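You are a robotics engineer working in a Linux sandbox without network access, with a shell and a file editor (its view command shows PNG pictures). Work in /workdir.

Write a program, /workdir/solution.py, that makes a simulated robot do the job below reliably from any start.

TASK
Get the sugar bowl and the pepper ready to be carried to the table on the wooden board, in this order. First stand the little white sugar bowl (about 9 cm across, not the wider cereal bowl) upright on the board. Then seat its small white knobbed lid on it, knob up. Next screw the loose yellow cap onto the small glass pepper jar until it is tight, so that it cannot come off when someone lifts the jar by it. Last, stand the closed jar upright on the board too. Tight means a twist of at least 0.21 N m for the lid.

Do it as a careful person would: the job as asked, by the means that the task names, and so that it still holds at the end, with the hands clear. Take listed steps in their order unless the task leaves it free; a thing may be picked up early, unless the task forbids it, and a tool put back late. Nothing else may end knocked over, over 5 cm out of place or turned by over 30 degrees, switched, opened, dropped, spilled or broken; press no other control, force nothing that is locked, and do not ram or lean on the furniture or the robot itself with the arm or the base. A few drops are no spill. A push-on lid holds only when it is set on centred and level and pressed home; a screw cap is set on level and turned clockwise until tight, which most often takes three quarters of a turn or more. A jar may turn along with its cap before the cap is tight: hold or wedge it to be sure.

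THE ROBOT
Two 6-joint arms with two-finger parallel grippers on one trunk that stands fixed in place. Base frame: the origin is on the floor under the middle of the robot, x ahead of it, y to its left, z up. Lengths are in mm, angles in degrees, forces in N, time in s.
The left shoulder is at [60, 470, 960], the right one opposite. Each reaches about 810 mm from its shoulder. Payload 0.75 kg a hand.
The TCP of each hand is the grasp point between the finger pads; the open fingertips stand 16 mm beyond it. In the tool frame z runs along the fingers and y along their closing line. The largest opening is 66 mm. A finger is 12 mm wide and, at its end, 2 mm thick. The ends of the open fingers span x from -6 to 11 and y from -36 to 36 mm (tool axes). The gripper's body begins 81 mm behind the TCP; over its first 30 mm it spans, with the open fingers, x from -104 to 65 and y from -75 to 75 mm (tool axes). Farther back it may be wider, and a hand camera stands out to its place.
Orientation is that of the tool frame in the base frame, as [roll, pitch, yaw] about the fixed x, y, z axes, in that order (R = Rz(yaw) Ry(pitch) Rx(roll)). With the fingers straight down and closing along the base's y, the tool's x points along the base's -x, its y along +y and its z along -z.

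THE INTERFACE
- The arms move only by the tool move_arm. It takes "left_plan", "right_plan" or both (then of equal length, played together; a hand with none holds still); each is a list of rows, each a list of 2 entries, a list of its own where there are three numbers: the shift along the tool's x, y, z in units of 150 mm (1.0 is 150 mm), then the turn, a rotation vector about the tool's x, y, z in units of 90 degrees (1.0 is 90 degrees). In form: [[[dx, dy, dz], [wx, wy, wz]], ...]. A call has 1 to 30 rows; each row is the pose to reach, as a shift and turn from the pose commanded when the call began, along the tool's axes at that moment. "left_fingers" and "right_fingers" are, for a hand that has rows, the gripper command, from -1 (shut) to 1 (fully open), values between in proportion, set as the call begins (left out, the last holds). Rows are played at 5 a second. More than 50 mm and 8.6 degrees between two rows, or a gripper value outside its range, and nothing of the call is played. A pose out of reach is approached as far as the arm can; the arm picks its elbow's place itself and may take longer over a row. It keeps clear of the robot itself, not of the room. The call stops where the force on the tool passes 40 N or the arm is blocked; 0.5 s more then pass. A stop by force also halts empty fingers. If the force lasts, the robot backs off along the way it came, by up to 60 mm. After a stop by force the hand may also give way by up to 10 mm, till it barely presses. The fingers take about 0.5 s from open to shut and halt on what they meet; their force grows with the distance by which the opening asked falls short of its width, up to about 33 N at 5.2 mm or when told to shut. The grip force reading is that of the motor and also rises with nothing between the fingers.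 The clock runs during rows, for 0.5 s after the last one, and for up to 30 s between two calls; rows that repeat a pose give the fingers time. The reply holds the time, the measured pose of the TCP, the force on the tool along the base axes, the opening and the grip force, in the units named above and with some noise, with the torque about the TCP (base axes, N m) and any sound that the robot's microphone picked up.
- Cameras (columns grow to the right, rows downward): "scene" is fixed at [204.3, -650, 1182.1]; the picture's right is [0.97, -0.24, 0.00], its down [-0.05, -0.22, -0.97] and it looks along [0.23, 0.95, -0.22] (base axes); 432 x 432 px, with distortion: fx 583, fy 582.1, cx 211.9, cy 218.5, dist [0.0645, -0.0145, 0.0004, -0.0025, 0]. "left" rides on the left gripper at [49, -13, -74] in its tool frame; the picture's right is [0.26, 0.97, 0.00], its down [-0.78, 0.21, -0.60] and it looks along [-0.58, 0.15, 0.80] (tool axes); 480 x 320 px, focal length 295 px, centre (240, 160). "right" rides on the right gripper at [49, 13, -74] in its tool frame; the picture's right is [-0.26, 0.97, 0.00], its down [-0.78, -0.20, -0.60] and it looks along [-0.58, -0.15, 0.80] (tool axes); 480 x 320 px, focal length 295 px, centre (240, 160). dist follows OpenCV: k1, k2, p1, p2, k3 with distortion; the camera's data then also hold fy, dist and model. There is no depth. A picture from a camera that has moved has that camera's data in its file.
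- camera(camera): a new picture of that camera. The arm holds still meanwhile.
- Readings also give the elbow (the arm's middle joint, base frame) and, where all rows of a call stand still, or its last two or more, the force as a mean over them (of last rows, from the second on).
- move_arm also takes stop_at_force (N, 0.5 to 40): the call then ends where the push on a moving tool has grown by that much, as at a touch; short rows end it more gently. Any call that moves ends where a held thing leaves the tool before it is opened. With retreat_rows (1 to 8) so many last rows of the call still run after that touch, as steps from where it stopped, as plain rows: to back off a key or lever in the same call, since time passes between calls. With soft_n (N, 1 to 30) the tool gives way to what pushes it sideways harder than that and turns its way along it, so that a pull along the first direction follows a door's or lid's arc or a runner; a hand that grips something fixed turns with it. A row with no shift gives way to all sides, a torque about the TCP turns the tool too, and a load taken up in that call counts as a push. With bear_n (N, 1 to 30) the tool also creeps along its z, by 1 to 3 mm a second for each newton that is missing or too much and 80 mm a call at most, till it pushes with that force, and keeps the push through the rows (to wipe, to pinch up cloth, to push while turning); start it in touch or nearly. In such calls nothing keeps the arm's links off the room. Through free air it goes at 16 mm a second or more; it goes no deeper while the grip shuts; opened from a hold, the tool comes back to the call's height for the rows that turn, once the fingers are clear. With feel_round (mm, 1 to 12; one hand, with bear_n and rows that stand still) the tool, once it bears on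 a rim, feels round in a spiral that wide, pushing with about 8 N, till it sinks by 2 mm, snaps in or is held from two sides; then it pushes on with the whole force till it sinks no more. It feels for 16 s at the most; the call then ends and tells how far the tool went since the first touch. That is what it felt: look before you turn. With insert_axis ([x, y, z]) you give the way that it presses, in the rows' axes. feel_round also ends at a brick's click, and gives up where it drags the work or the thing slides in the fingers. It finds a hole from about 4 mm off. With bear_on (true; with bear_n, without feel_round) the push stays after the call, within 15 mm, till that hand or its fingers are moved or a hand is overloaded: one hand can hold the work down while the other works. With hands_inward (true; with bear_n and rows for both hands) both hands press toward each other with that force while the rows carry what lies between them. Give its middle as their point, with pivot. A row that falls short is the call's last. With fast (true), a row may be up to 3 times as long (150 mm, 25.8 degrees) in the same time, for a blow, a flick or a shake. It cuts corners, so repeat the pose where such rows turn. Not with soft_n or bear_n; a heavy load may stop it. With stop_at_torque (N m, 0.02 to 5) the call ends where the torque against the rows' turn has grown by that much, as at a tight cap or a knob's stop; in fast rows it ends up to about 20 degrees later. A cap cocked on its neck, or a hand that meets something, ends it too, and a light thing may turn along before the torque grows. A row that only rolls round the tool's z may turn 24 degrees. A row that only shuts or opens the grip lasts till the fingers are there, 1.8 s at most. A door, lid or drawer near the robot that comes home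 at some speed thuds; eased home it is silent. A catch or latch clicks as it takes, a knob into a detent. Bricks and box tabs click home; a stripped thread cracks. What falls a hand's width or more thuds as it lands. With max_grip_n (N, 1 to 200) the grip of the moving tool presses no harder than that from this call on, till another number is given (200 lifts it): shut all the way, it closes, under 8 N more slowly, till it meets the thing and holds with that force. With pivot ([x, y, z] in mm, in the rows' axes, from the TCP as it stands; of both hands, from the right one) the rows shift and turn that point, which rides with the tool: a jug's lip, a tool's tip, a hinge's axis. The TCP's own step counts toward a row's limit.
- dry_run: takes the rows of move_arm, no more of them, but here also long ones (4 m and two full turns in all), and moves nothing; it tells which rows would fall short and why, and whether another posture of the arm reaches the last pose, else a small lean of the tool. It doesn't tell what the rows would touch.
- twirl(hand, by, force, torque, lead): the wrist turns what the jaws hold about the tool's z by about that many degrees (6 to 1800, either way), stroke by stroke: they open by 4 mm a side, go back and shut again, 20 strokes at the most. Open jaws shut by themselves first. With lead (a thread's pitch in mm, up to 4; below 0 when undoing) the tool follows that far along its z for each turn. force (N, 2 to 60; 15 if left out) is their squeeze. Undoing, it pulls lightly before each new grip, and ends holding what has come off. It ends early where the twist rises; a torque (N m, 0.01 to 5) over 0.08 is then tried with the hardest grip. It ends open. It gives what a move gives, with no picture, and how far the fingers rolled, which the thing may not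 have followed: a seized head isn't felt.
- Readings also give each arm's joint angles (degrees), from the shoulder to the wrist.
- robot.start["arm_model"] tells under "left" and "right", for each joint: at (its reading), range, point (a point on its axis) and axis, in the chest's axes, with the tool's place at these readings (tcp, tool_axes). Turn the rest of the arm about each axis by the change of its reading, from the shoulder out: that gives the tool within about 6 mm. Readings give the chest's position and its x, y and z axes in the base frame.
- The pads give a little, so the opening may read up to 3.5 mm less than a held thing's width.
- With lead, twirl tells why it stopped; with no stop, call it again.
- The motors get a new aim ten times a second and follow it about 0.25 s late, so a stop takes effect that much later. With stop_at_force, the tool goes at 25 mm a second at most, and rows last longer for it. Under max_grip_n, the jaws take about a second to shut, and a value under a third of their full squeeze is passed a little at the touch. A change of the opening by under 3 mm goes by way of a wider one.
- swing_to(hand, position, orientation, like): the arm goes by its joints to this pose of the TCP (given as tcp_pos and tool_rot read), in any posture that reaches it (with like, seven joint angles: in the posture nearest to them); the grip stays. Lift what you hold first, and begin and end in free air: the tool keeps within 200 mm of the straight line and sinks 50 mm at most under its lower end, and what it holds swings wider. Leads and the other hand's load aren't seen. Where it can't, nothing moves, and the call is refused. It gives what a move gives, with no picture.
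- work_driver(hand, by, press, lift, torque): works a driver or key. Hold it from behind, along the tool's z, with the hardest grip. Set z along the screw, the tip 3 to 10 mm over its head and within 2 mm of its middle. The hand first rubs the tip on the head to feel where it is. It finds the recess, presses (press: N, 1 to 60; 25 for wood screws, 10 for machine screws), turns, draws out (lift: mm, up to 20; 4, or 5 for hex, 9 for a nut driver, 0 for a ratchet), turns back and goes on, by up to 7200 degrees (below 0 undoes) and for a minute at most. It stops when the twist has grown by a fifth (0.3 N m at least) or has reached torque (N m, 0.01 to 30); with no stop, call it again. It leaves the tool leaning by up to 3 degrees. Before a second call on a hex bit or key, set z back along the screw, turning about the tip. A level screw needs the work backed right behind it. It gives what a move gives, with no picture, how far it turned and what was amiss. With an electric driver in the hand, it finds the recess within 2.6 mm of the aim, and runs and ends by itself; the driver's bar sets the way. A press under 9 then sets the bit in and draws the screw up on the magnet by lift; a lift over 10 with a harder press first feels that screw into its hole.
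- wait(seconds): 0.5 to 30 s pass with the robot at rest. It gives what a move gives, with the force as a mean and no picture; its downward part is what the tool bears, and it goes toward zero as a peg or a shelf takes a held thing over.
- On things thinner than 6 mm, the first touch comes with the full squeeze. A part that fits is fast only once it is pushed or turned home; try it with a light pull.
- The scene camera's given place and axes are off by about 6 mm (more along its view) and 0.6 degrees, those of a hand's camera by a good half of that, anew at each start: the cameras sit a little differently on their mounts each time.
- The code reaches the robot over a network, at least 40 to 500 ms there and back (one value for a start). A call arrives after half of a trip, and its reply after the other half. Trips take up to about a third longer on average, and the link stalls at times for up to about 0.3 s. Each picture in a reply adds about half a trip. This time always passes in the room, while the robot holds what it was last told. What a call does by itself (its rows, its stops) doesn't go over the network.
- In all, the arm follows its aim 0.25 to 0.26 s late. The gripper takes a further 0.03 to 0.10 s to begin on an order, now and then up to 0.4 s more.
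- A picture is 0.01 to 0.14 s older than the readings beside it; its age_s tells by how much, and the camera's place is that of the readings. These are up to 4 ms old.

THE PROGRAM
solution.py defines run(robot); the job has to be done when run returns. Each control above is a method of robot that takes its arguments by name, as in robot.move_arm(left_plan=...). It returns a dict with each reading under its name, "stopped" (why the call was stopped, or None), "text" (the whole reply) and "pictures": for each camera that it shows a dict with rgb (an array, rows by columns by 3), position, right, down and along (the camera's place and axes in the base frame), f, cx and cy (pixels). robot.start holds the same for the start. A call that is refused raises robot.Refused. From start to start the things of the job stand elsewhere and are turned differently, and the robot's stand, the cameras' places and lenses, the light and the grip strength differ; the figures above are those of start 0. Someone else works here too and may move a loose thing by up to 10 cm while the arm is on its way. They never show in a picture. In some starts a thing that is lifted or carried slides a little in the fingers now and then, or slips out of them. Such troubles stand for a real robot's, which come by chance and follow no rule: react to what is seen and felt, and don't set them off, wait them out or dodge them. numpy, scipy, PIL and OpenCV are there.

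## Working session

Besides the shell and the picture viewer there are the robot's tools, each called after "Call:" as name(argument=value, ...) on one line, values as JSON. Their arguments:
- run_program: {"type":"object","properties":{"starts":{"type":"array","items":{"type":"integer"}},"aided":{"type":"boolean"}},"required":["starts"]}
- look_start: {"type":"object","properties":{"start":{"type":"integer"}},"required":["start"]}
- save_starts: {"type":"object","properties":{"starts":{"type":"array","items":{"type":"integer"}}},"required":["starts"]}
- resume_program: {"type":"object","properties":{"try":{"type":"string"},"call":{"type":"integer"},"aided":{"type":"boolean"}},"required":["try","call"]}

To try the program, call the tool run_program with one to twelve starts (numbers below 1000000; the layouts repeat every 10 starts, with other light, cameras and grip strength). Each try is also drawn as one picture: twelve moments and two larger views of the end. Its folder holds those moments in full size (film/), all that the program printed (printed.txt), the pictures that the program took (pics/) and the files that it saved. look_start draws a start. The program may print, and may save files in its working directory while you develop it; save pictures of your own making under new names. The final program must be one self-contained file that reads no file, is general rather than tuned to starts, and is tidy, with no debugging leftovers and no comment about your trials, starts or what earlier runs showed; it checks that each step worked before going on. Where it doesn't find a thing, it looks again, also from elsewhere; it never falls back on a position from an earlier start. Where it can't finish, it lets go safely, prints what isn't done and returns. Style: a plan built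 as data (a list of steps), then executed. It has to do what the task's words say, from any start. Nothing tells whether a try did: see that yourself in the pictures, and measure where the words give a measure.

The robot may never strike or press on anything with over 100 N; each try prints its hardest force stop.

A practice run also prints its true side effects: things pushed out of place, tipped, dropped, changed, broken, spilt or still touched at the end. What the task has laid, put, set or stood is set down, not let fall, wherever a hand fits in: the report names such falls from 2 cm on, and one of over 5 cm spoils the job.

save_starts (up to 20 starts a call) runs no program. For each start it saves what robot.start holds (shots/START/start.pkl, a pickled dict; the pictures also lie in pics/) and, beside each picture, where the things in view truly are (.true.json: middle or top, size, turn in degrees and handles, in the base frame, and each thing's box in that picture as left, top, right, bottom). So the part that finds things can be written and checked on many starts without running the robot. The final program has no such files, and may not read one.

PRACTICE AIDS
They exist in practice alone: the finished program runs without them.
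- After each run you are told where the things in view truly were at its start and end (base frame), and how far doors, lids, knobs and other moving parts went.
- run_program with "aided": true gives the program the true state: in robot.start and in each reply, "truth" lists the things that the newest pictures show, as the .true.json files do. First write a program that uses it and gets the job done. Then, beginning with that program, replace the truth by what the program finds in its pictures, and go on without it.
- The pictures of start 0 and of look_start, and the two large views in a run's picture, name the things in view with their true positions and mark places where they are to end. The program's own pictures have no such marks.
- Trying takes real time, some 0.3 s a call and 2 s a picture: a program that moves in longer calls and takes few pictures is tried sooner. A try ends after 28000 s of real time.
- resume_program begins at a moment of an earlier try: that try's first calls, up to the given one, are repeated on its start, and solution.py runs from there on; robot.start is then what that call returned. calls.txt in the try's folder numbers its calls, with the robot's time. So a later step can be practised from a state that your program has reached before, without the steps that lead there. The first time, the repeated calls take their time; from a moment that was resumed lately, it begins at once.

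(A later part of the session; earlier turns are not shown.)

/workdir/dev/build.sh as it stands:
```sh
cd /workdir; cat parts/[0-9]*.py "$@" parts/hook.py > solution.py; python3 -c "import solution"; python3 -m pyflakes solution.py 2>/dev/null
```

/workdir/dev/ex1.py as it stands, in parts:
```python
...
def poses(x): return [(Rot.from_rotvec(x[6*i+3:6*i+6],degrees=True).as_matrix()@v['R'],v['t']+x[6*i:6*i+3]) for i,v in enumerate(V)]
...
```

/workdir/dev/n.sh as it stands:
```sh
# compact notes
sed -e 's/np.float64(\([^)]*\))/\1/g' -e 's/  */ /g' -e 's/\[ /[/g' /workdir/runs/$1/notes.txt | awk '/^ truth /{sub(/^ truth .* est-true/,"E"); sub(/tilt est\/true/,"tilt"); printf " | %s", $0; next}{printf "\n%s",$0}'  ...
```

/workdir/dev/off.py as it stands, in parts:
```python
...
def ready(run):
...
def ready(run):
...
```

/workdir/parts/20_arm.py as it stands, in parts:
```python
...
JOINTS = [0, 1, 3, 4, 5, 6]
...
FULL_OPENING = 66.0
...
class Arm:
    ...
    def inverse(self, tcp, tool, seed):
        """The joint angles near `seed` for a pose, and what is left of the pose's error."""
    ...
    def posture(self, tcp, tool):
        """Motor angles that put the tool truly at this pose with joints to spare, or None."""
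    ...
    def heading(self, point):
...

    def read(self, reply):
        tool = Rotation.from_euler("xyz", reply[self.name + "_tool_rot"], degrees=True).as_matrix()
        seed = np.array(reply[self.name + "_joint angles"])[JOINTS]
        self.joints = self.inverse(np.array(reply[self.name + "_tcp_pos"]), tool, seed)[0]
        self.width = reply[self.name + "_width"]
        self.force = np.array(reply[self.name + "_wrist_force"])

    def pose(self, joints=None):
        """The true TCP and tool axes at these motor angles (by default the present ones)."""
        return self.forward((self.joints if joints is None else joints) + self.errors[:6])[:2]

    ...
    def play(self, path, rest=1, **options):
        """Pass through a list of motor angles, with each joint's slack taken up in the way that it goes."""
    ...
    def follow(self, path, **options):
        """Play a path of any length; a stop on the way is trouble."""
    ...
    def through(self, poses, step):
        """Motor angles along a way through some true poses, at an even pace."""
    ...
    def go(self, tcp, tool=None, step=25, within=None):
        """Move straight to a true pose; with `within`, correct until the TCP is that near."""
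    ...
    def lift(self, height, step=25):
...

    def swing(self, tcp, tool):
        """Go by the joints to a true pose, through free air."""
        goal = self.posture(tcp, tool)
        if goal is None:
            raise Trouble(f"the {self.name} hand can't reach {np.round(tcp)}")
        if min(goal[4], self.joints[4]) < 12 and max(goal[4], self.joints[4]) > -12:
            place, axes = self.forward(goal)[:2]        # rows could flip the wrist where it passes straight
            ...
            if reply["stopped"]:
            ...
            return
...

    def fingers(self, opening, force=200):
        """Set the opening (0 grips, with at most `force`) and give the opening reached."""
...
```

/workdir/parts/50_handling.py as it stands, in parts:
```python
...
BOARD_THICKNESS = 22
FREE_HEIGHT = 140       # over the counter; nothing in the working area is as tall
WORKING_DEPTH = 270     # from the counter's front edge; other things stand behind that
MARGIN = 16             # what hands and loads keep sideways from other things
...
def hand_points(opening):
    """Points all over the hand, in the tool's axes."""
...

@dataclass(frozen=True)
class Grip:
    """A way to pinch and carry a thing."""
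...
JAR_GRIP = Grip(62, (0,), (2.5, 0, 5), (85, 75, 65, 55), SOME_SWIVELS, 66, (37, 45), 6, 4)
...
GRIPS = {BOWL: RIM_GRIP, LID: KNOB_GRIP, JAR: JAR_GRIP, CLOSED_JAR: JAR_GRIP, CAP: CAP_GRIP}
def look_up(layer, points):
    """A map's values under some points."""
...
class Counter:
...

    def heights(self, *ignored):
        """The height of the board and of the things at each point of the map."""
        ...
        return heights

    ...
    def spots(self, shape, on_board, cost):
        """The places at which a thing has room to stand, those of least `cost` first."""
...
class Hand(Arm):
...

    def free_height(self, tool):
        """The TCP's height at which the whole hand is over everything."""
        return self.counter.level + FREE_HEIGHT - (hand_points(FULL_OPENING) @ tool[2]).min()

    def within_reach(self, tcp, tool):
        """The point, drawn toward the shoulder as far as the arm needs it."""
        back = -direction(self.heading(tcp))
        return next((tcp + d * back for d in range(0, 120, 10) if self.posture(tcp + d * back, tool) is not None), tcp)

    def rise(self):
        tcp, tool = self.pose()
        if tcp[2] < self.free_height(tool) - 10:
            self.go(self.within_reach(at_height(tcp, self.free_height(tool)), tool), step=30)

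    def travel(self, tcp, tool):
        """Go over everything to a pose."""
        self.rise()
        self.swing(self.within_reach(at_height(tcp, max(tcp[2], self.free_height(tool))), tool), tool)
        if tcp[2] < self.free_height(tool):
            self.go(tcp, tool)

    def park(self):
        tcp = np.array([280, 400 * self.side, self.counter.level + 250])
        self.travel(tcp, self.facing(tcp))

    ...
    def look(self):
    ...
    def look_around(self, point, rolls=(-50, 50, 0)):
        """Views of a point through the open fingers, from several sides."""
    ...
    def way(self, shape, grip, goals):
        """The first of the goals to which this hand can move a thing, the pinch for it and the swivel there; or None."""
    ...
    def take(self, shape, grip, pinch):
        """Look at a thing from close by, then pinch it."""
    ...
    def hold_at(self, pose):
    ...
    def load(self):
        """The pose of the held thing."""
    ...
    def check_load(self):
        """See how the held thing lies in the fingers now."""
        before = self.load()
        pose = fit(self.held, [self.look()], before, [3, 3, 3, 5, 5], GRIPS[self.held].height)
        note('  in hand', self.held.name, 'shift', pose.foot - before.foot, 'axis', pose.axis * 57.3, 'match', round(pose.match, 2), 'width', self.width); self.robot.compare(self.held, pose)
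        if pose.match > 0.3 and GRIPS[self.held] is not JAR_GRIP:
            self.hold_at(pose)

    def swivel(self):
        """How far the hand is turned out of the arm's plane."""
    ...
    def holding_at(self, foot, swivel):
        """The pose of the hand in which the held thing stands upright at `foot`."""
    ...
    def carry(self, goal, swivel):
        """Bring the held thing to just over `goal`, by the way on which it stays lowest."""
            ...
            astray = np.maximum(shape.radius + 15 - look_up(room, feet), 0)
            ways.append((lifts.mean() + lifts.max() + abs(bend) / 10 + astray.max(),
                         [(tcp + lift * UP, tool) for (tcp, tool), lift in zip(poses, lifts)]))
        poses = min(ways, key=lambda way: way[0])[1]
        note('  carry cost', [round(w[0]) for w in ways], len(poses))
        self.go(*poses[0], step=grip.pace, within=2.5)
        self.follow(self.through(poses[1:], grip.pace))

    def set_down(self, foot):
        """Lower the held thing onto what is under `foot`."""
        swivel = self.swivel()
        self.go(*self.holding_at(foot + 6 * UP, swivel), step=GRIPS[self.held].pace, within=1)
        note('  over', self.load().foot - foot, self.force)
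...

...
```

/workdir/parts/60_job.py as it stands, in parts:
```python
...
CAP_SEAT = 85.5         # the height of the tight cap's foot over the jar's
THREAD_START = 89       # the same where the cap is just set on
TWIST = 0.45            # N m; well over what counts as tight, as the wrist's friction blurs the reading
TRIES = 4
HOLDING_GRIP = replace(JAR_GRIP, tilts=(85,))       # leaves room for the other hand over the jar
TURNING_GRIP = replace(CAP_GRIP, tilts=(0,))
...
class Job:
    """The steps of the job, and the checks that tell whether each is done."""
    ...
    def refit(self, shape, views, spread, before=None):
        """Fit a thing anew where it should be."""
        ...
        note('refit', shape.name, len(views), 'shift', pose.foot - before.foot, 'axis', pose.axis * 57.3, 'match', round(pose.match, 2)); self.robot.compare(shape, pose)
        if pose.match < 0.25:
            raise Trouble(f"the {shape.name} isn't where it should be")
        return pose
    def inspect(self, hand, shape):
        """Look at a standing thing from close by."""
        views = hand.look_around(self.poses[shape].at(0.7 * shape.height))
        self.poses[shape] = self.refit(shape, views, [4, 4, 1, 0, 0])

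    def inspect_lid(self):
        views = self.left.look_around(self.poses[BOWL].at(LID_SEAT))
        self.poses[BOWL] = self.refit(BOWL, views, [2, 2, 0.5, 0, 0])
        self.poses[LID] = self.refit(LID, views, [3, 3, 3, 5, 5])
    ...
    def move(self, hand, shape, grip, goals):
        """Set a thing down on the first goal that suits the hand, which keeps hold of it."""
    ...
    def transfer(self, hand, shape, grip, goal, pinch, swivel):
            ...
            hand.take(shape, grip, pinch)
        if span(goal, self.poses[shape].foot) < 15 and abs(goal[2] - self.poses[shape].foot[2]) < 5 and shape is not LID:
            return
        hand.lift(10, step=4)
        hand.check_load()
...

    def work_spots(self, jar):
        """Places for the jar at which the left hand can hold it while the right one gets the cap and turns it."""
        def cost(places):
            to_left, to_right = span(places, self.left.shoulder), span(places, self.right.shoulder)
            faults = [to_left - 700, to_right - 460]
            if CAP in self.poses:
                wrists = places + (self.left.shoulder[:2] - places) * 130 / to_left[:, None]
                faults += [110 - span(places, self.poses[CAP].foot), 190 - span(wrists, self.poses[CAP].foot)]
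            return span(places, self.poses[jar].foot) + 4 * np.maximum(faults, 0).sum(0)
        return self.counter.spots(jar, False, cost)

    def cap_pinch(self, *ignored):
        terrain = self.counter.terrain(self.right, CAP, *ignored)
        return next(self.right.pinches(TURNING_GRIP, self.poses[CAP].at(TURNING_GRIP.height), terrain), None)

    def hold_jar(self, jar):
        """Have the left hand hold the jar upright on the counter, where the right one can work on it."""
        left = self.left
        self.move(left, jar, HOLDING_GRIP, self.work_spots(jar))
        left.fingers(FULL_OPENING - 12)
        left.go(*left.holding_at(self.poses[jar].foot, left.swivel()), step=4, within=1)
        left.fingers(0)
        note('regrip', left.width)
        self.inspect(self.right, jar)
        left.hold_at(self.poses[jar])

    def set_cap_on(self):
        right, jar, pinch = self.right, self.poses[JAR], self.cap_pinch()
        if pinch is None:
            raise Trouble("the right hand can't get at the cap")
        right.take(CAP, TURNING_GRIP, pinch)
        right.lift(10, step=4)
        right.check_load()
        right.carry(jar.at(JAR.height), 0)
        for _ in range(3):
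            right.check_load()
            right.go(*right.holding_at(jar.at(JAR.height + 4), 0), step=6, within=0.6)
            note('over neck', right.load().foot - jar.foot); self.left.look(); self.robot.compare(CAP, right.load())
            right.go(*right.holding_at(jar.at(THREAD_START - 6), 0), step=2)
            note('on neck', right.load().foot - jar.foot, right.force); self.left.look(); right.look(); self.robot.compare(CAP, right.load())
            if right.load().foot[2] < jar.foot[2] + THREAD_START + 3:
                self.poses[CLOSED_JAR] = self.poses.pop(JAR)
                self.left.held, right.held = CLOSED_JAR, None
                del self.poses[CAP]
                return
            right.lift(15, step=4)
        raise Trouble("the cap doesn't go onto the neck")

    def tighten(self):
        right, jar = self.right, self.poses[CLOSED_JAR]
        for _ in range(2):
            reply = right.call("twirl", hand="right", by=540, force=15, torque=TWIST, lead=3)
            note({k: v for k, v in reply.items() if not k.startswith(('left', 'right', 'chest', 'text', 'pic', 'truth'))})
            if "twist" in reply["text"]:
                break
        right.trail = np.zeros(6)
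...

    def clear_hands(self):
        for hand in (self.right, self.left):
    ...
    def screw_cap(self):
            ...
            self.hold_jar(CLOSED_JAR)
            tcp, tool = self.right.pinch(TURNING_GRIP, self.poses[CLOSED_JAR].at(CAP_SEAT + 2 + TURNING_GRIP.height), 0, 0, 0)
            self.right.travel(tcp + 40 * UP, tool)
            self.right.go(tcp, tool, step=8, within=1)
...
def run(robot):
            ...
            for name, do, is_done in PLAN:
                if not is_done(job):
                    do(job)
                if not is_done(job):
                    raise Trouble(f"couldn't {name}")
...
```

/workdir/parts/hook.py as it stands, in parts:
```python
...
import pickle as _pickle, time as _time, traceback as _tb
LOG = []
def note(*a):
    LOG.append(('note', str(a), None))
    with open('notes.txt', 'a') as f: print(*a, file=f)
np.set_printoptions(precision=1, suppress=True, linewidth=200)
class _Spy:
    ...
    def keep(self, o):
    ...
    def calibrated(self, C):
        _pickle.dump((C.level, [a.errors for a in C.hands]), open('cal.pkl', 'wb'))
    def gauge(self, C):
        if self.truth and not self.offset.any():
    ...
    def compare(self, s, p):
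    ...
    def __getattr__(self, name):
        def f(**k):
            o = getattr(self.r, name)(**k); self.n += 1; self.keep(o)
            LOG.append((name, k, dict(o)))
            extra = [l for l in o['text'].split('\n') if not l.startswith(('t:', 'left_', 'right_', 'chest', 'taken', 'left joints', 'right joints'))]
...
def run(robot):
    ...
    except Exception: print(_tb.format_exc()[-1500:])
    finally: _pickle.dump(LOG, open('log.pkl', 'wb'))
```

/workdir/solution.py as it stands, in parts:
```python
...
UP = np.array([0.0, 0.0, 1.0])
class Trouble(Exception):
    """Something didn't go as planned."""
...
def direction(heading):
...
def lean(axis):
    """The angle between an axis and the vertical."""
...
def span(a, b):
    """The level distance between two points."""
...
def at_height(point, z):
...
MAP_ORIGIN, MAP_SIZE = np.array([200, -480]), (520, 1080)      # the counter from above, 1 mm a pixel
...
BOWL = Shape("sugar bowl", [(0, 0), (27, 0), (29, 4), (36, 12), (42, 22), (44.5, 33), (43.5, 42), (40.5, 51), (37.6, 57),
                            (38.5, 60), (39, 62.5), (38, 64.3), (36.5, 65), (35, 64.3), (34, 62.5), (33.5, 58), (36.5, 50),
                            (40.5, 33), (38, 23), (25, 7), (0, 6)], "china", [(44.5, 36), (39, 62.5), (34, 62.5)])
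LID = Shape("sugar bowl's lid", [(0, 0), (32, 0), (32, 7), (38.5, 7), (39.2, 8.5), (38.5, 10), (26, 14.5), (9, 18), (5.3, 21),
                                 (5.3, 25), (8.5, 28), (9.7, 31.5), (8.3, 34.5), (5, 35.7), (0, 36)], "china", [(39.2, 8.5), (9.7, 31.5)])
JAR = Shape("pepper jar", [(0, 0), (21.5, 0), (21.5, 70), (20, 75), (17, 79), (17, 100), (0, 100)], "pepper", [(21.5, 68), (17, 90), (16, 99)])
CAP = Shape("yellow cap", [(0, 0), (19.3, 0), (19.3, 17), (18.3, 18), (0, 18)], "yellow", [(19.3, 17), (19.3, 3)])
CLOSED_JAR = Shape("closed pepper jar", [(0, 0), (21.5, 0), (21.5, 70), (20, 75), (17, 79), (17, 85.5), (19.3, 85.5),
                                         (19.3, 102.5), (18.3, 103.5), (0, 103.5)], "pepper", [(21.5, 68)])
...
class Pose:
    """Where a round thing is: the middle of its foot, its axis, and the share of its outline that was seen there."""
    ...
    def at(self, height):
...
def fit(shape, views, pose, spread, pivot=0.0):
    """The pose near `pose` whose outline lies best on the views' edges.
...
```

```bash
cd /workdir; python3 - <<'E'
import re
s=open('parts/20_arm.py').read()
old=s[s.index("    def read(self"):s.index("    def pose(self")]
new='''    def read(self, reply):
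        tool = Rotation.from_euler("xyz", reply[self.name + "_tool_rot"], degrees=True).as_matrix()
        seed = np.array(reply[self.name + "_joint angles"])[JOINTS]
        self.joints = self.inverse(np.array(reply[self.name + "_tcp_pos"]), tool, seed)[0]
        self.width = reply[self.name + "_width"]
        self.force = np.array(reply[self.name + "_wrist_force"])
        self.twist = reply[self.name + "_ft_torque"] @ tool[:, 2]

'''
s=s.replace(old,new)
s=s.replace('''    def swing(self, tcp, tool):''','''    def roll(self, angle, **options):
        """Turn the wrist alone; a positive angle is clockwise as the hand sees it."""
        shares = np.linspace(0, 1, int(abs(angle) / 7) + 2)[1:]
        return self.play([self.joints + [0, 0, 0, 0, 0, share * angle] for share in shares], **options)

    def swing(self, tcp, tool):''')
open('parts/20_arm.py','w').write(s)

s=open('parts/50_handling.py').read()
s=s.replace("FREE_HEIGHT = 140       # over the counter; nothing in the working area is as tall\n","")
s=s.replace('''    def heights(self, *ignored):''','''    def ceiling(self):
        """A height well over all the things."""
        return max([self.level + 140] + [pose.foot[2] + shape.height + 32 for shape, pose in self.poses.items()])

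    def heights(self, *ignored):''')
old=s[s.index("    def free_height(self"):s.index("    def park(self")]
new='''    def free_height(self, tool):
        """The TCP's height at which the whole hand is over everything."""
        return self.counter.ceiling() - (OPEN_HAND @ tool[2]).min()

    def above(self, tcp, tool, extra=0):
        """The point raised over everything, and drawn toward the shoulder as far as the arm needs it."""
        tcp, back = at_height(tcp, max(tcp[2], self.free_height(tool) + extra)), -direction(self.heading(tcp))
        return next((tcp + d * back for d in range(0, 150, 10) if self.posture(tcp + d * back, tool) is not None), tcp)

    def rise(self, extra=0):
        tcp, tool = self.pose()
        if tcp[2] < self.free_height(tool) + extra - 8:
            self.go(self.above(tcp, tool, extra), step=30)

    def travel(self, tcp, tool):
        """Go over everything to a pose; the more the hand tilts on the way, the lower its fingers swing."""
        extra = 70 * (abs(lean(-tool[:, 2]) - lean(-self.pose()[1][:, 2])) / 90) ** 2
        self.rise(extra)
        high = self.above(tcp, tool, extra)
        self.swing(high, tool)
        if np.linalg.norm(high - tcp) > 5:
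            self.go(tcp, tool)

'''
s=s.replace(old,new)
s=s.replace('''@dataclass(frozen=True)
class Grip:''','''OPEN_HAND = hand_points(FULL_OPENING)


@dataclass(frozen=True)
class Grip:''')
s=s.replace('''        before = self.load()
        pose = fit(self.held''','''        if GRIPS[self.held] is JAR_GRIP:
            return
        before = self.load()
        pose = fit(self.held''').replace(" and GRIPS[self.held] is not JAR_GRIP:",":")
open('parts/50_handling.py','w').write(s)

s=open('parts/60_job.py').read()
s=s.replace('''TWIST = 0.45            # N m; well over what counts as tight, as the wrist's friction blurs the reading
''','''TWIST = 0.35            # N m; well over what counts as tight, as the wrist's friction blurs the reading
STROKE = 120            # how far the wrist turns the cap before it takes a new grip
''')
s=s.replace("self.refit(BOWL, views, [2, 2, 0.5, 0, 0])","self.refit(BOWL, views, [2, 2, 0, 0, 0])")
s=s.replace("self.refit(shape, views, [4, 4, 1, 0, 0])","self.refit(shape, views, [4, 4, 0, 0, 0])")
s=s.replace("        if pose.match < 0.25:\n            raise Trouble(f\"the {shape.name} isn't where it should be\")","        if pose.match < 0.22:\n            raise Trouble(f\"the {shape.name} isn't where it should be\")")
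s=s.replace('''        if span(goal, self.poses[shape].foot) < 15 and abs(goal[2] - self.poses[shape].foot[2]) < 5 and shape is not LID:
            return
''','''        if goal is self.poses[shape].foot:
            return
''')
old=s[s.index("    def work_spots(self"):s.index("    def cap_pinch(self")]
new='''    def work_spots(self, jar):
        """Places for the jar at which the left hand can hold it while the right one gets the cap and turns it."""
        foot = self.poses[jar].foot

        def cost(places):
            to_left, to_right = span(places, self.left.shoulder), span(places, self.right.shoulder)
            faults = [to_left - 715, to_right - 485, (self.counter.front + 75 - places[:, 0]) / 2]
            if CAP in self.poses:
                wrists = places + (self.left.shoulder[:2] - places) * 130 / to_left[:, None]
                faults += [85 - span(places, self.poses[CAP].foot), 180 - span(wrists, self.poses[CAP].foot)]
            return span(places, foot) + 4 * np.maximum(faults, 0).sum(0)
        good_enough = cost(foot[None, :2])[0] < 70 and not look_up(self.counter.board, foot)
        return [foot] * int(good_enough) + self.counter.spots(jar, False, cost)

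'''
s=s.replace(old,new)
old=s[s.index("    def hold_jar(self"):s.index("    def clear_hands(self")]
new='''    def hold_jar(self, jar):
        """Have the left hand hold the jar upright and down on the counter, where the right one can work on it."""
        left, before = self.left, self.poses[jar]
        self.move(left, jar, HOLDING_GRIP, self.work_spots(jar))
        if self.poses[jar] is not before:
            left.fingers(FULL_OPENING - 12)         # lets it settle upright
            left.hold_at(self.poses[jar])
            left.fingers(0)
        left.go(*left.holding_at(self.poses[jar].foot - 5 * UP, left.swivel()), step=3)
        note('regrip', left.width, left.load().foot - self.poses[jar].foot, left.force)
        self.inspect(self.right, jar)
        self.robot.snapshot(self)

    def set_cap_on(self):
        right, jar, pinch = self.right, self.poses[JAR], self.cap_pinch()
        if pinch is None:
            raise Trouble("the right hand can't get at the cap")
        right.take(CAP, TURNING_GRIP, pinch)
        right.lift(10, step=4)
        right.check_load()
        right.carry(jar.at(JAR.height), STROKE / 2)
        self.robot.snapshot(self)
        for _ in range(3):
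            right.check_load()
            right.go(*right.holding_at(jar.at(JAR.height + 4), STROKE / 2), step=6, within=0.6)
            note('over neck', right.load().foot - jar.foot); self.left.look(); self.robot.compare(CAP, right.load())
            right.go(*right.holding_at(jar.at(THREAD_START - 4), STROKE / 2), step=2)
            note('on neck', right.load().foot - jar.foot, right.force); self.left.look(); self.robot.compare(CAP, right.load())
            if right.load().foot[2] < jar.foot[2] + THREAD_START + 3:
                self.poses[CLOSED_JAR] = self.poses.pop(JAR)
                self.left.held, right.held = CLOSED_JAR, None
                del self.poses[CAP]
                return
            right.lift(15, step=4)
        raise Trouble("the cap doesn't go onto the neck")

    def over_cap(self):
        """The pose in which the right hand begins a stroke."""
        return self.right.pinch(TURNING_GRIP, self.poses[CLOSED_JAR].at(CAP_SEAT + 2 + TURNING_GRIP.height), 0, STROKE / 2, 0)

    def tighten(self):
        """Turn the cap, stroke by stroke, until it resists; then see that it sits low and level."""
        right, jar, twist = self.right, self.poses[CLOSED_JAR], 0
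        for _ in range(8):
            first = right.joints[5]
            right.fingers(0)
            note('stroke', right.width, right.pose()[0] - jar.foot)
            if right.roll(STROKE, stop_at_torque=TWIST)["stopped"]:
                note('  stopped at', right.joints[5] - first, right.twist)
                right.roll(5)
            twist = -right.twist
            note('  turned', right.joints[5] - first, 'twist', twist, right.pose()[0] - jar.foot); self.left.look(); self.robot.compare(CAP, Pose(jar.at(CAP_SEAT), UP)); self.robot.compare(JAR, jar)
            right.fingers(54)
            right.roll(first - right.joints[5])
            note('  back', right.twist)
            twist -= right.twist        # the way back shows the wrist's own friction
            if twist > TWIST:
                break
            right.go(*self.over_cap(), step=4, within=1)
        right.lift(30)
        right.fingers(FULL_OPENING)
        cap = self.refit(CAP, right.look_around(jar.at(CAP_SEAT + 10), (-50, 50)), [2, 2, 3, 4, 4], Pose(jar.at(CAP_SEAT), UP))
        self.poses[CLOSED_JAR] = Pose(at_height(cap.foot, jar.foot[2]), UP)
        self.tightened = twist > TWIST and cap.foot[2] < jar.foot[2] + THREAD_START - 1 and lean(cap.axis) < 4
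        right.park()

'''
s=s.replace(old,new)
s=s.replace('''            tcp, tool = self.right.pinch(TURNING_GRIP, self.poses[CLOSED_JAR].at(CAP_SEAT + 2 + TURNING_GRIP.height), 0, 0, 0)
''','''            tcp, tool = self.over_cap()
''')
s=s.replace('''                if not is_done(job):
                    do(job)''','''                if not is_done(job):
                    robot.snapshot(job)
                    do(job)''')
open('parts/60_job.py','w').write(s)

s=open('parts/hook.py').read()
s=s.replace('''    def gauge(self''','''    def snapshot(self, job):
        P = lambda p: p and (p.foot, p.axis)
        C = job.counter
        SNAPS[self.n] = dict(level=C.level, front=C.front, board=np.packbits(C.board), poses={s.name: P(p) for s, p in C.poses.items()}, tightened=job.tightened, offset=self.offset,
            hands=[dict(errors=h.errors, trail=h.trail, joints=h.joints, width=h.width, held=h.held and h.held.name, hold=P(h.hold), pinched=h.pinched) for h in C.hands])
        note('snapshot', self.n)
    def gauge(self''').replace("LOG = []","LOG = []; SNAPS = {}").replace("finally: _pickle.dump(LOG, open('log.pkl', 'wb'))","finally: _pickle.dump(LOG, open('log.pkl', 'wb')); _pickle.dump(SNAPS, open('snaps.pkl', 'wb'))")
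s=s.replace("np.set_printoptions(precision=1,","np.set_printoptions(legacy='1.25', precision=1,")
s=s.replace("print(*a, file=f)","print(*[round(float(x), 2) if isinstance(x, (float, np.floating)) else x for x in a], file=f)")
open('parts/hook.py','w').write(s)
E
cat > dev/resume.py <<'E'
"""python3 dev/resume.py RUN CALL PROBE.py -> solution.py which restores the job at that snapshot and runs probe(job)"""
import sys,pickle,base64,zlib,glob
run,call,probe=sys.argv[1],int(sys.argv[2]),sys.argv[3]
L=pickle.load(open(f'/workdir/runs/{run}/log.pkl','rb')); start=dict(L[0][2]); start.pop('truth',None)
start['pictures']={k:{a:b for a,b in v.items() if a!='rgb'} for k,v in start['pictures'].items()}
snap=pickle.load(open(f'/workdir/runs/{run}/snaps.pkl','rb'))[call]
blob=base64.b64encode(zlib.compress(pickle.dumps((start,snap))))
src=''.join(open(f).read() for f in sorted(glob.glob('/workdir/parts/[0-9]*.py')))+open(probe).read()+f'''
def run(robot):
    import base64, zlib
    start, snap = _pickle.loads(zlib.decompress(base64.b64decode({blob!r})))
    robot.start = start; LOG[0] = ('start', {{}}, start); robot.offset = snap['offset']
    job = Job(robot); C = job.counter; job.calibrated = True; job.tightened = snap['tightened']
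    S = {{s.name: s for s in globals().values() if isinstance(s, Shape)}}
    C.level, C.front, C.board = snap['level'], snap['front'], np.unpackbits(snap['board'])[:MAP_SIZE[0] * MAP_SIZE[1]].reshape(MAP_SIZE[::-1]) > 0
    C.poses.update({{S[k]: Pose(*v) for k, v in snap['poses'].items()}})
    for h, d in zip(C.hands, snap['hands']):
        h.__dict__.update(d); h.held = S.get(d['held']); h.hold = d['hold'] and Pose(*d['hold'])
    robot.calibrated(C)
    probe(job)
'''+open('/workdir/parts/hook.py').read()
open('/workdir/solution.py','w').write(src)
E
sh dev/build.sh
```

```text
(no output)
```

Call:
run_program(starts=[1], aided=true)

```text
start 1: the program ran to its end; ended at 636 s after 240 calls; force stops 0; side effects: none; picture: runs/014_start1/film.png
truly, at the start (base frame, mm): sugar bowl middle [500.0, -50.0, 882.0], turned 90.0 degrees; chopping board top [435.0, 200.0, 872.0], turned 90.0 degrees; sugar bowl lid middle [348.0, -55.0, 868.0], turned -118.0 degrees; spice jar middle [435.0, -162.0, 900.0], turned -63.0 degrees; lid middle [430.0, -240.0, 859.0], turned 90.0 degrees; wooden board middle [435.0, 200.0, 861.0], turned 90.0 degrees; spoon middle [600.0, -180.0, 859.0], turned 94.0 degrees; cereal bowl middle [640.0, 40.0, 884.0], turned -90.0 degrees; kitchen scale tare button middle [624.0, 205.0, 869.0], slid to -0.0 (shut 0.0, open 2.0); top bench drawer middle [511.0, 79.0, 706.0], slid to 0.0 (shut 0.0, open 400.0); rice cooker heat dial middle [713.0, -180.0, 902.0], turned to 210.0 degrees (shut 210.0, open 0.0)
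truly, at the end (base frame, mm): sugar bowl middle [477.0, 105.0, 904.0], turned 169.0 degrees; chopping board top [435.0, 200.0, 872.0], turned 90.0 degrees; sugar bowl lid middle [351.0, -58.0, 868.0], turned -117.0 degrees; spice jar middle [435.0, -162.0, 900.0], turned -63.0 degrees; lid middle [430.0, -240.0, 859.0], turned 90.0 degrees; wooden board middle [435.0, 200.0, 861.0], turned 90.0 degrees; lid middle [650.0, 435.0, 1014.0], turned -90.0 degrees; rice jar middle [650.0, 435.0, 934.0], turned -90.0 degrees; mug middle [650.0, -400.0, 897.0], turned 150.0 degrees; tongs middle [595.0, -614.0, 865.0], turned 90.0 degrees
truly, parts that move: kitchen scale tare button slides from 0 (shut) to 2 (open) mm: -0 at the start, -0 to -0 on the way, -0 at the end; top bench drawer slides from 0 (shut) to 400 (open) mm: 0 at the start, 0 to 0 on the way, 0 at the end; rice cooker heat dial turns from 210 (shut) to 0 (open) degrees: 210 at the start, 210 to 210 on the way, 210 at the end; middle bench drawer slides from 0 (shut) to 400 (open) mm: 0 at the start, 0 to 0 on the way, 0 at the end
Trouble: the left hand was stopped in row 15 (left hand): the held thing left t
Trouble: the left hand was stopped in row 29 (left hand): the held thing left t
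Trouble: the way of the left hand leads out of its reach
Trouble: the way of the left hand leads out of its reach
Not done: seat the lid on the sugar bowl; screw the cap tight onto the pepper jar; stand the pepper jar on the board
```

```bash
cd /workdir; sh dev/n.sh 014_start1 200| grep -v '^ find\|^{\|^found cereal\|^found yel\|^found pep'; cat > dev/tr.py <<'E'
import sys; sys.path.insert(0,'/workdir/dev')
from off import *
def tr(run,lo,hi,hands='LR',names=('spice jar','lid')):
    L,arms,V,z=ready(run); n=-1
    for name,k,o in L:
        if o is None: continue
        n+=1
        if lo<=n<=hi:
            s=f"{n} {name[:6]} t{o.get('t',0):.1f} "+''.join(x[0].upper()+str(len(k[x+'_plan'])) for x in('left','right') if x+'_plan' in k)+''.join(f" f{k[x+'_fingers']:.2f}" for x in('left','right') if x+'_fingers' in k)
            if 'left_tcp_pos' in o:
                for a in arms:
                    a.read(o); p,R=a.pose()
                    if a.name[0].upper() in hands: s+=f" | {np.round(p,1)} {lean(-R[:,2]):.1f} w{a.width} g{o[a.name+'_grip_force']} F{a.force}"
                s+=' '+str(o.get('stopped') or '')[:60]+' '.join(l for l in o['text'].split('\n') if 'sound' in l or 'heard' in l)
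            for t in o.get('truth') or []:
                if name=='camera' and t['name'] in names and (t['name']!='lid' or t['size'][0]<45): s+=f" {t['name'][-4:]}{t['centre']} {t['tilt']}"
            print(s)
if __name__=='__main__': tr(sys.argv[1],int(sys.argv[2]),int(sys.argv[3]),sys.argv[4],sys.argv[5].split(','))
E
```

```text
calibration 850.04 0.11
front 302.0 board [439.1 197.6] 87818
gauge [4. -1.5 0. ] level 850.04
found sugar bowl's lid [352.5 -56.3 850. ] 0.86 | E [0.5 0.2 0. ] tilt 0.0 0 true [348.0, -55.0, 868.0] yaw -118.0
found sugar bowl [504.9 -51.8 850. ] 0.71 | E [1. -0.3 0.5] tilt 0.0 0 true [500.0, -50.0, 882.0] yaw 90.0
snapshot 33
transfer left sugar bowl [504.9 -51.8 850. ] -> [470. 270. 872.] [45, 0, -36.3] 0
take sugar bowl [45, 0, -36.3] shift [-0.2 -0.8 0. ] match 0.42 | E [0.8 -1.1 0.5] tilt 0.0 0 true [500.0, -50.0, 882.0] yaw 90.0
take sugar bowl [45, 0, -36.3] shift [-1.5 0.9 0. ] match 0.43 | E [-0.5 0.6 0.5] tilt 0.0 0 true [500.0, -50.0, 882.0] yaw 90.0
 at grasp [0.2 -0.2 0.6]
 width 7.0 moved by grip [0.3 -0. -0.7]
 in hand sugar bowl shift [0.7 5.6 1.2] axis [-0.3 -6.2 57. ] match 0.29 width 7.0 | E [0.1 -0.8 -3.3] tilt 6.2 6 true [500.0, -46.0, 897.0] yaw 94.0
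 carry cost [96, 94, 92, 90, 88, 86, 88, 158, 191, 216, 226] 34
 call 47 move_arm ['stopped in row 15 (left hand): the held thing left the tool; the commanded pose is now the measured one']
TROUBLE the left hand was stopped in row 15 (left hand): the held thing left the tool; the commanded pose is now the measured one
front 300.0 board [439. 197.5] 87612
found sugar bowl's lid [352.3 -56.1 850. ] 0.85 | E [0.3 0.4 0. ] tilt 0.0 0 true [348.0, -55.0, 868.0] yaw -118.0
found sugar bowl [485.3 -43. 850. ] 0.71 | E [0.3 -0.5 0.5] tilt 0.0 0 true [481.0, -41.0, 882.0] yaw 90.0
snapshot 88
transfer left sugar bowl [485.3 -43. 850. ] -> [470. 270. 872.] [35, 0, -36.3] 0
take sugar bowl [35, 0, -36.3] shift [-0.4 0.3 0. ] match 0.42 | E [-0.1 -0.2 0.5] tilt 0.0 0 true [481.0, -41.0, 882.0] yaw 90.0
take sugar bowl [35, 0, -36.3] shift [-0.8 0.1 0. ] match 0.46 | E [-0.4 -0.4 0.5] tilt 0.0 0 true [481.0, -41.0, 882.0] yaw 90.0
 at grasp [-0.3 0.1 0.5]
 width 5.8 moved by grip [0.7 -0.4 1. ]
 in hand sugar bowl shift [3.3 0.4 1.2] axis [-3. -1.7 57.2] match 0.41 width 5.5 | E [-0. -0.8 -1.2] tilt 3.4 5 true [483.0, -42.0, 894.0] yaw 89.0
 carry cost [97, 95, 93, 91, 89, 87, 89, 129, 181, 208, 224] 33
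 call 103 move_arm ['stopped in row 29 (left hand): the held thing left the tool; the commanded pose is now the measured one']
TROUBLE the left hand was stopped in row 29 (left hand): the held thing left the tool; the commanded pose is now the measured one
front 301.0 board [438.9 198.1] 87573
found sugar bowl's lid [352.4 -55.8 850. ] 0.84 | E [0.5 0.7 0. ] tilt 0.0 0 true [348.0, -55.0, 868.0] yaw -118.0
found sugar bowl [482.8 103.6 872. ] 0.69 | E [1.8 0. 0.5] tilt 0.0 0 true [477.0, 105.0, 904.0] yaw 169.0
snapshot 143
transfer left sugar bowl's lid [352.4 -55.8 850. ] -> [482.8 103.6 930. ] [20, 0, 0] 0
take sugar bowl's lid [20, 0, 0] shift [-0.2 -0.7 0. ] match 0.8 | E [0.3 0. 0. ] tilt 0.0 0 true [348.0, -55.0, 868.0] yaw -118.0
take sugar bowl's lid [20, 0, 0] shift [-0.4 0. 0. ] match 0.76 | E [0.1 0.8 0. ] tilt 0.0 0 true [348.0, -55.0, 868.0] yaw -118.0
 at grasp [1. 0.4 0.2]
 width 18.8 moved by grip [2.1 -0.3 0.3]
 in hand sugar bowl's lid shift [0.2 0.8 0.8] axis [-0.7 1.5 57.3] match 0.69 width 18.8 | E [0.1 1.1 0.4] tilt 1.7 0 true [349.0, -54.0, 877.0] yaw -118.0
 carry cost [187, 175, 166, 166, 166, 164, 164, 163, 159, 156, 153] 32
TROUBLE the way of the left hand leads out of its reach
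 carry cost [84, 82, 80, 63, 41, 23, 25, 27, 29, 46, 63] 2
 over [-0.4 -0.5 6.6] [2.4 -3.2 5. ]
 down [0.2 -1.6 0.4] [6.7 -12.9 12.4]
front 300.6 board [438.9 198. ] 87624
found sugar bowl's lid [353.5 -58.1 850. ] 0.85 | E [0.5 0.3 0. ] tilt 0.0 0 true [349.0, -57.0, 868.0] yaw -118.0
found sugar bowl [482.9 103.2 872. ] 0.74 | E [2. -0.3 0.5] tilt 0.0 0 true [477.0, 105.0, 904.0] yaw 169.0
snapshot 207
transfer left sugar bowl's lid [353.5 -58.1 850. ] -> [482.9 103.2 930. ] [20, 0, 0] 0
take sugar bowl's lid [20, 0, 0] shift [-0.3 -0.4 0. ] match 0.82 | E [0.3 -0.1 0. ] tilt 0.0 0 true [349.0, -57.0, 868.0] yaw -118.0
take sugar bowl's lid [20, 0, 0] shift [-0.6 0. 0. ] match 0.81 | E [-0.1 0.4 0. ] tilt 0.0 0 true [349.0, -57.0, 868.0] yaw -118.0
 at grasp [0.8 1. 1. ]
 width 18.6 moved by grip [1.3 -0.5 1.5]
 in hand sugar bowl's lid shift [0.3 0.8 0.3] axis [-1. 2.3 57.2] match 0.71 width 18.6 | E [-0.4 1. -0.2] tilt 2.6 1 true [350.0, -58.0, 881.0] yaw -118.0
 carry cost [185, 174, 164, 163, 163, 161, 161, 160, 156, 152, 150] 32
TROUBLE the way of the left hand leads out of its reach
 carry cost [31, 29, 27, 25, 23, 21, 23, 61, 67, 71, 75] 2
 over [-0.6 -0.8 6.9] [0.2 -2. 3.7]
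 down [2. 0.8 1.3] [3.6 -6.9 8.1]
 down [2. 0.6 1.1] [-2.4 4.4 6.2]
 down [1.3 0.2 0.5] [-11.5 20.8 3. ]
```

```bash
cd /workdir; python3 - <<'E'
s=open('parts/50_handling.py').read()
old=s[s.index("        poses = min(ways, key"):s.index("    def set_down(self")]
new='''        note('  carry cost', [round(w[0]) for w in ways], len(poses))
        for _, poses in sorted(ways, key=lambda way: way[0]):
            if all(self.posture(*pose) is not None for pose in poses[1:-1:3]):
                break
        self.go(*poses[0], step=grip.pace, within=2.5)
        self.follow(self.through(poses[1:], grip.pace))

'''
s=s.replace(old,new)
s=s.replace("            ways.append((lifts.mean() + lifts.max() + abs(bend) / 10 + astray.max(),","            ways.append((lifts.max() + abs(bend) / 3 + astray.max(),")
s=s.replace('''        for _, poses in sorted(ways, key=lambda way: way[0]):
            if all(self.posture(*pose) is not None for pose in poses[1:-1:3]):
                break
''','''        ways.sort(key=lambda way: way[0])
        poses = next((way for _, way in ways if all(self.posture(*pose) is not None for pose in way[1:-1:3])), ways[0][1])
''')
open('parts/50_handling.py','w').write(s)
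s=open('parts/hook.py').read()
s=s.replace("            o = getattr(self.r, name)(**k); self.n += 1; self.keep(o)\n","            t0 = _time.time(); o = getattr(self.r, name)(**k); self.n += 1; self.keep(o); REAL[name] = REAL.get(name, 0) + _time.time() - t0\n")
s=s.replace("LOG = []; SNAPS = {}","LOG = []; SNAPS = {}; REAL = {}; T0 = _time.time()")
s=s.replace("    finally: ","    finally: note('real', {k: round(v) for k, v in REAL.items()}, 'total', _time.time() - T0, 'cpu', _time.process_time()); ")
open('parts/hook.py','w').write(s)
E
sh dev/build.sh
```

```text
(no output)
```

Call:
run_program(starts=[4,7,8,9], aided=true)

```text
start 4: the program ran to its end; ended at 464 s after 254 calls; force stops 1, the hardest at 40 N; side effects: none; picture: runs/015_start4/film.png
truly, at the start (base frame, mm): sugar bowl middle [439.0, 51.0, 882.0], turned 2.0 degrees; chopping board top [435.0, 300.0, 872.0], turned 90.0 degrees; sugar bowl lid middle [331.0, 40.0, 868.0], turned 6.0 degrees; spice jar middle [345.0, -81.0, 900.0], turned 143.0 degrees; lid middle [430.0, -140.0, 859.0], turned 90.0 degrees; wooden board middle [435.0, 300.0, 861.0], turned 90.0 degrees; spoon middle [600.0, -80.0, 859.0], turned 94.0 degrees; cereal bowl middle [640.0, 140.0, 884.0], turned -90.0 degrees; kitchen scale tare button middle [624.0, 305.0, 869.0], slid to -0.0 (shut 0.0, open 2.0)
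truly, at the end (base frame, mm): sugar bowl middle [459.0, 362.0, 904.0], turned 39.0 degrees; chopping board top [435.0, 300.0, 872.0], turned 90.0 degrees; sugar bowl lid middle [459.0, 363.0, 948.0], turned 48.0 degrees; spice jar middle [426.0, 210.0, 922.0], turned 165.0 degrees; lid middle [426.0, 210.0, 967.0], turned -118.0 degrees; wooden board middle [435.0, 300.0, 861.0], turned 90.0 degrees; tongs middle [596.0, -514.0, 865.0], turned 90.0 degrees; kitchen scale tare button middle [624.0, 305.0, 869.0], slid to -0.0 (shut 0.0, open 2.0); rice jar middle [650.0, 535.0, 934.0], turned -90.0 degrees; mug middle [650.0, -300.0, 897.0], turned 150.0 degrees
truly, parts that move: kitchen scale tare button slides from 0 (shut) to 2 (open) mm: -0 at the start, -0 to -0 on the way, -0 at the end; rice cooker heat dial turns from 210 (shut) to 0 (open) degrees: 210 at the start, 210 to 210 on the way, 210 at the end; top bench drawer slides from 0 (shut) to 400 (open) mm: 0 at the start, 0 to 0 on the way, 0 at the end; middle bench drawer slides from 0 (shut) to 400 (open) mm: 0 at the start, 0 to 0 on the way, 0 at the end
Done.

start 7: the program ran to its end; ended at 582 s after 275 calls; force stops 0; side effects: none; picture: runs/015_start7/film.png
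truly, at the start (base frame, mm): sugar bowl middle [482.0, 58.0, 882.0], turned 5.0 degrees; chopping board top [435.0, 300.0, 872.0], turned 90.0 degrees; sugar bowl lid middle [351.0, 49.0, 868.0], turned 14.0 degrees; spice jar middle [462.0, -73.0, 900.0], turned 21.0 degrees; lid middle [430.0, -140.0, 859.0], turned 90.0 degrees; wooden board middle [435.0, 300.0, 861.0], turned 90.0 degrees; spoon middle [600.0, -80.0, 859.0], turned 94.0 degrees; cereal bowl middle [640.0, 140.0, 884.0], turned -90.0 degrees; kitchen scale tare button middle [624.0, 305.0, 869.0], slid to -0.0 (shut 0.0, open 2.0); top bench drawer middle [511.0, 179.0, 706.0], slid to 0.0 (shut 0.0, open 400.0)
truly, at the end (base frame, mm): sugar bowl middle [464.0, 357.0, 904.0], turned 38.0 degrees; chopping board top [435.0, 300.0, 872.0], turned 90.0 degrees; sugar bowl lid middle [464.0, 357.0, 948.0], turned 59.0 degrees; spice jar middle [410.0, 192.0, 922.0], turned 34.0 degrees; lid middle [410.0, 192.0, 966.0], turned 58.0 degrees; wooden board middle [435.0, 300.0, 861.0], turned 90.0 degrees; tongs middle [596.0, -514.0, 865.0], turned 90.0 degrees; kitchen scale tare button middle [624.0, 305.0, 869.0], slid to -0.0 (shut 0.0, open 2.0); rice jar middle [650.0, 535.0, 934.0], turned -90.0 degrees; mug middle [650.0, -300.0, 897.0], turned 150.0 degrees
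truly, parts that move: kitchen scale tare button slides from 0 (shut) to 2 (open) mm: -0 at the start, -0 to -0 on the way, -0 at the end; top bench drawer slides from 0 (shut) to 400 (open) mm: 0 at the start, 0 to 0 on the way, 0 at the end; rice cooker heat dial turns from 210 (shut) to 0 (open) degrees: 210 at the start, 210 to 210 on the way, 210 at the end
Trouble: the sugar bowl's lid isn't where it was
Done.

start 8: the program ran to its end; ended at 465 s after 243 calls; force stops 0; side effects: none; picture: runs/015_start8/film.png
truly, at the start (base frame, mm): sugar bowl middle [453.0, -2.0, 882.0], turned -26.0 degrees; chopping board top [416.0, 369.0, 872.0], turned -87.0 degrees; sugar bowl lid middle [331.0, -11.0, 868.0], turned 1.0 degrees; spice jar middle [463.0, -118.0, 900.0], turned 137.0 degrees; lid middle [430.0, -190.0, 859.0], turned 90.0 degrees; wooden board middle [416.0, 369.0, 861.0], turned -87.0 degrees; cereal bowl middle [640.0, 90.0, 884.0], turned -90.0 degrees; kitchen scale tare button middle [624.0, 255.0, 869.0], slid to -0.0 (shut 0.0, open 2.0); top bench drawer middle [511.0, 129.0, 706.0], slid to 0.0 (shut 0.0, open 400.0); spoon middle [600.0, -130.0, 859.0], turned 94.0 degrees
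truly, at the end (base frame, mm): sugar bowl middle [446.0, 433.0, 904.0], turned 21.0 degrees; chopping board top [416.0, 369.0, 872.0], turned -87.0 degrees; sugar bowl lid middle [447.0, 433.0, 948.0], turned 61.0 degrees; spice jar middle [395.0, 269.0, 922.0], turned 157.0 degrees; lid middle [395.0, 269.0, 967.0], turned -178.0 degrees; wooden board middle [416.0, 369.0, 861.0], turned -87.0 degrees; lid middle [650.0, 485.0, 1014.0], turned -90.0 degrees; rice jar middle [650.0, 485.0, 934.0], turned -90.0 degrees; tongs middle [595.0, -564.0, 865.0], turned 90.0 degrees; mug middle [650.0, -350.0, 897.0], turned 150.0 degrees; kitchen scale tare button middle [624.0, 255.0, 869.0], slid to -0.0 (shut 0.0, open 2.0)
truly, parts that move: kitchen scale tare button slides from 0 (shut) to 2 (open) mm: -0 at the start, -0 to -0 on the way, -0 at the end; top bench drawer slides from 0 (shut) to 400 (open) mm: 0 at the start, 0 to 0 on the way, 0 at the end; rice cooker heat dial turns from 210 (shut) to 0 (open) degrees: 210 at the start, 210 to 210 on the way, 210 at the end; toaster browning dial turns from 0 (shut) to 250 (open) degrees: 100 at the start, 100 to 100 on the way, 100 at the end
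Done.

start 9: the program ran to its end; ended at 671 s after 324 calls; force stops 0; side effects: none; picture: runs/015_start9/film.png
truly, at the start (base frame, mm): sugar bowl middle [477.0, -110.0, 882.0], turned 88.0 degrees; chopping board top [435.0, 250.0, 872.0], turned 90.0 degrees; sugar bowl lid middle [362.0, -38.0, 868.0], turned 173.0 degrees; spice jar middle [367.0, -178.0, 900.0], turned -32.0 degrees; lid middle [430.0, -190.0, 859.0], turned 90.0 degrees; wooden board middle [435.0, 250.0, 861.0], turned 90.0 degrees; spoon middle [600.0, -130.0, 859.0], turned 94.0 degrees; cereal bowl middle [640.0, 90.0, 884.0], turned -90.0 degrees; top bench drawer middle [511.0, 129.0, 706.0], slid to 0.0 (shut 0.0, open 400.0); kitchen scale tare button middle [624.0, 255.0, 869.0], slid to -0.0 (shut 0.0, open 2.0); mug middle [650.0, -350.0, 897.0], turned 150.0 degrees; rice cooker heat dial middle [713.0, -130.0, 902.0], turned to 210.0 degrees (shut 210.0, open 0.0)
truly, at the end (base frame, mm): sugar bowl middle [468.0, 309.0, 904.0], turned 96.0 degrees; chopping board top [435.0, 250.0, 872.0], turned 90.0 degrees; sugar bowl lid middle [469.0, 308.0, 948.0], turned -150.0 degrees; spice jar middle [422.0, 156.0, 922.0], turned -11.0 degrees; lid middle [422.0, 156.0, 966.0], turned 175.0 degrees; wooden board middle [435.0, 250.0, 861.0], turned 90.0 degrees; lid middle [650.0, 485.0, 1014.0], turned -90.0 degrees; rice jar middle [650.0, 485.0, 934.0], turned -90.0 degrees; tongs middle [596.0, -564.0, 865.0], turned 90.0 degrees; mug middle [650.0, -350.0, 897.0], turned 150.0 degrees; kitchen scale tare button middle [624.0, 255.0, 869.0], slid to -0.0 (shut 0.0, open 2.0)
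truly, parts that move: top bench drawer slides from 0 (shut) to 400 (open) mm: 0 at the start, 0 to 0 on the way, 0 at the end; kitchen scale tare button slides from 0 (shut) to 2 (open) mm: -0 at the start, -0 to -0 on the way, -0 at the end; rice cooker heat dial turns from 210 (shut) to 0 (open) degrees: 210 at the start, 210 to 210 on the way, 210 at the end; toaster cancel button slides from 0 (shut) to 2 (open) mm: -0 at the start, -0 to -0 on the way, -0 at the end; middle bench drawer slides from 0 (shut) to 400 (open) mm: 0 at the start, 0 to 0 on the way, 0 at the end
Trouble: the sugar bowl isn't where it was
Trouble: the sugar bowl isn't where it was
Done.
```

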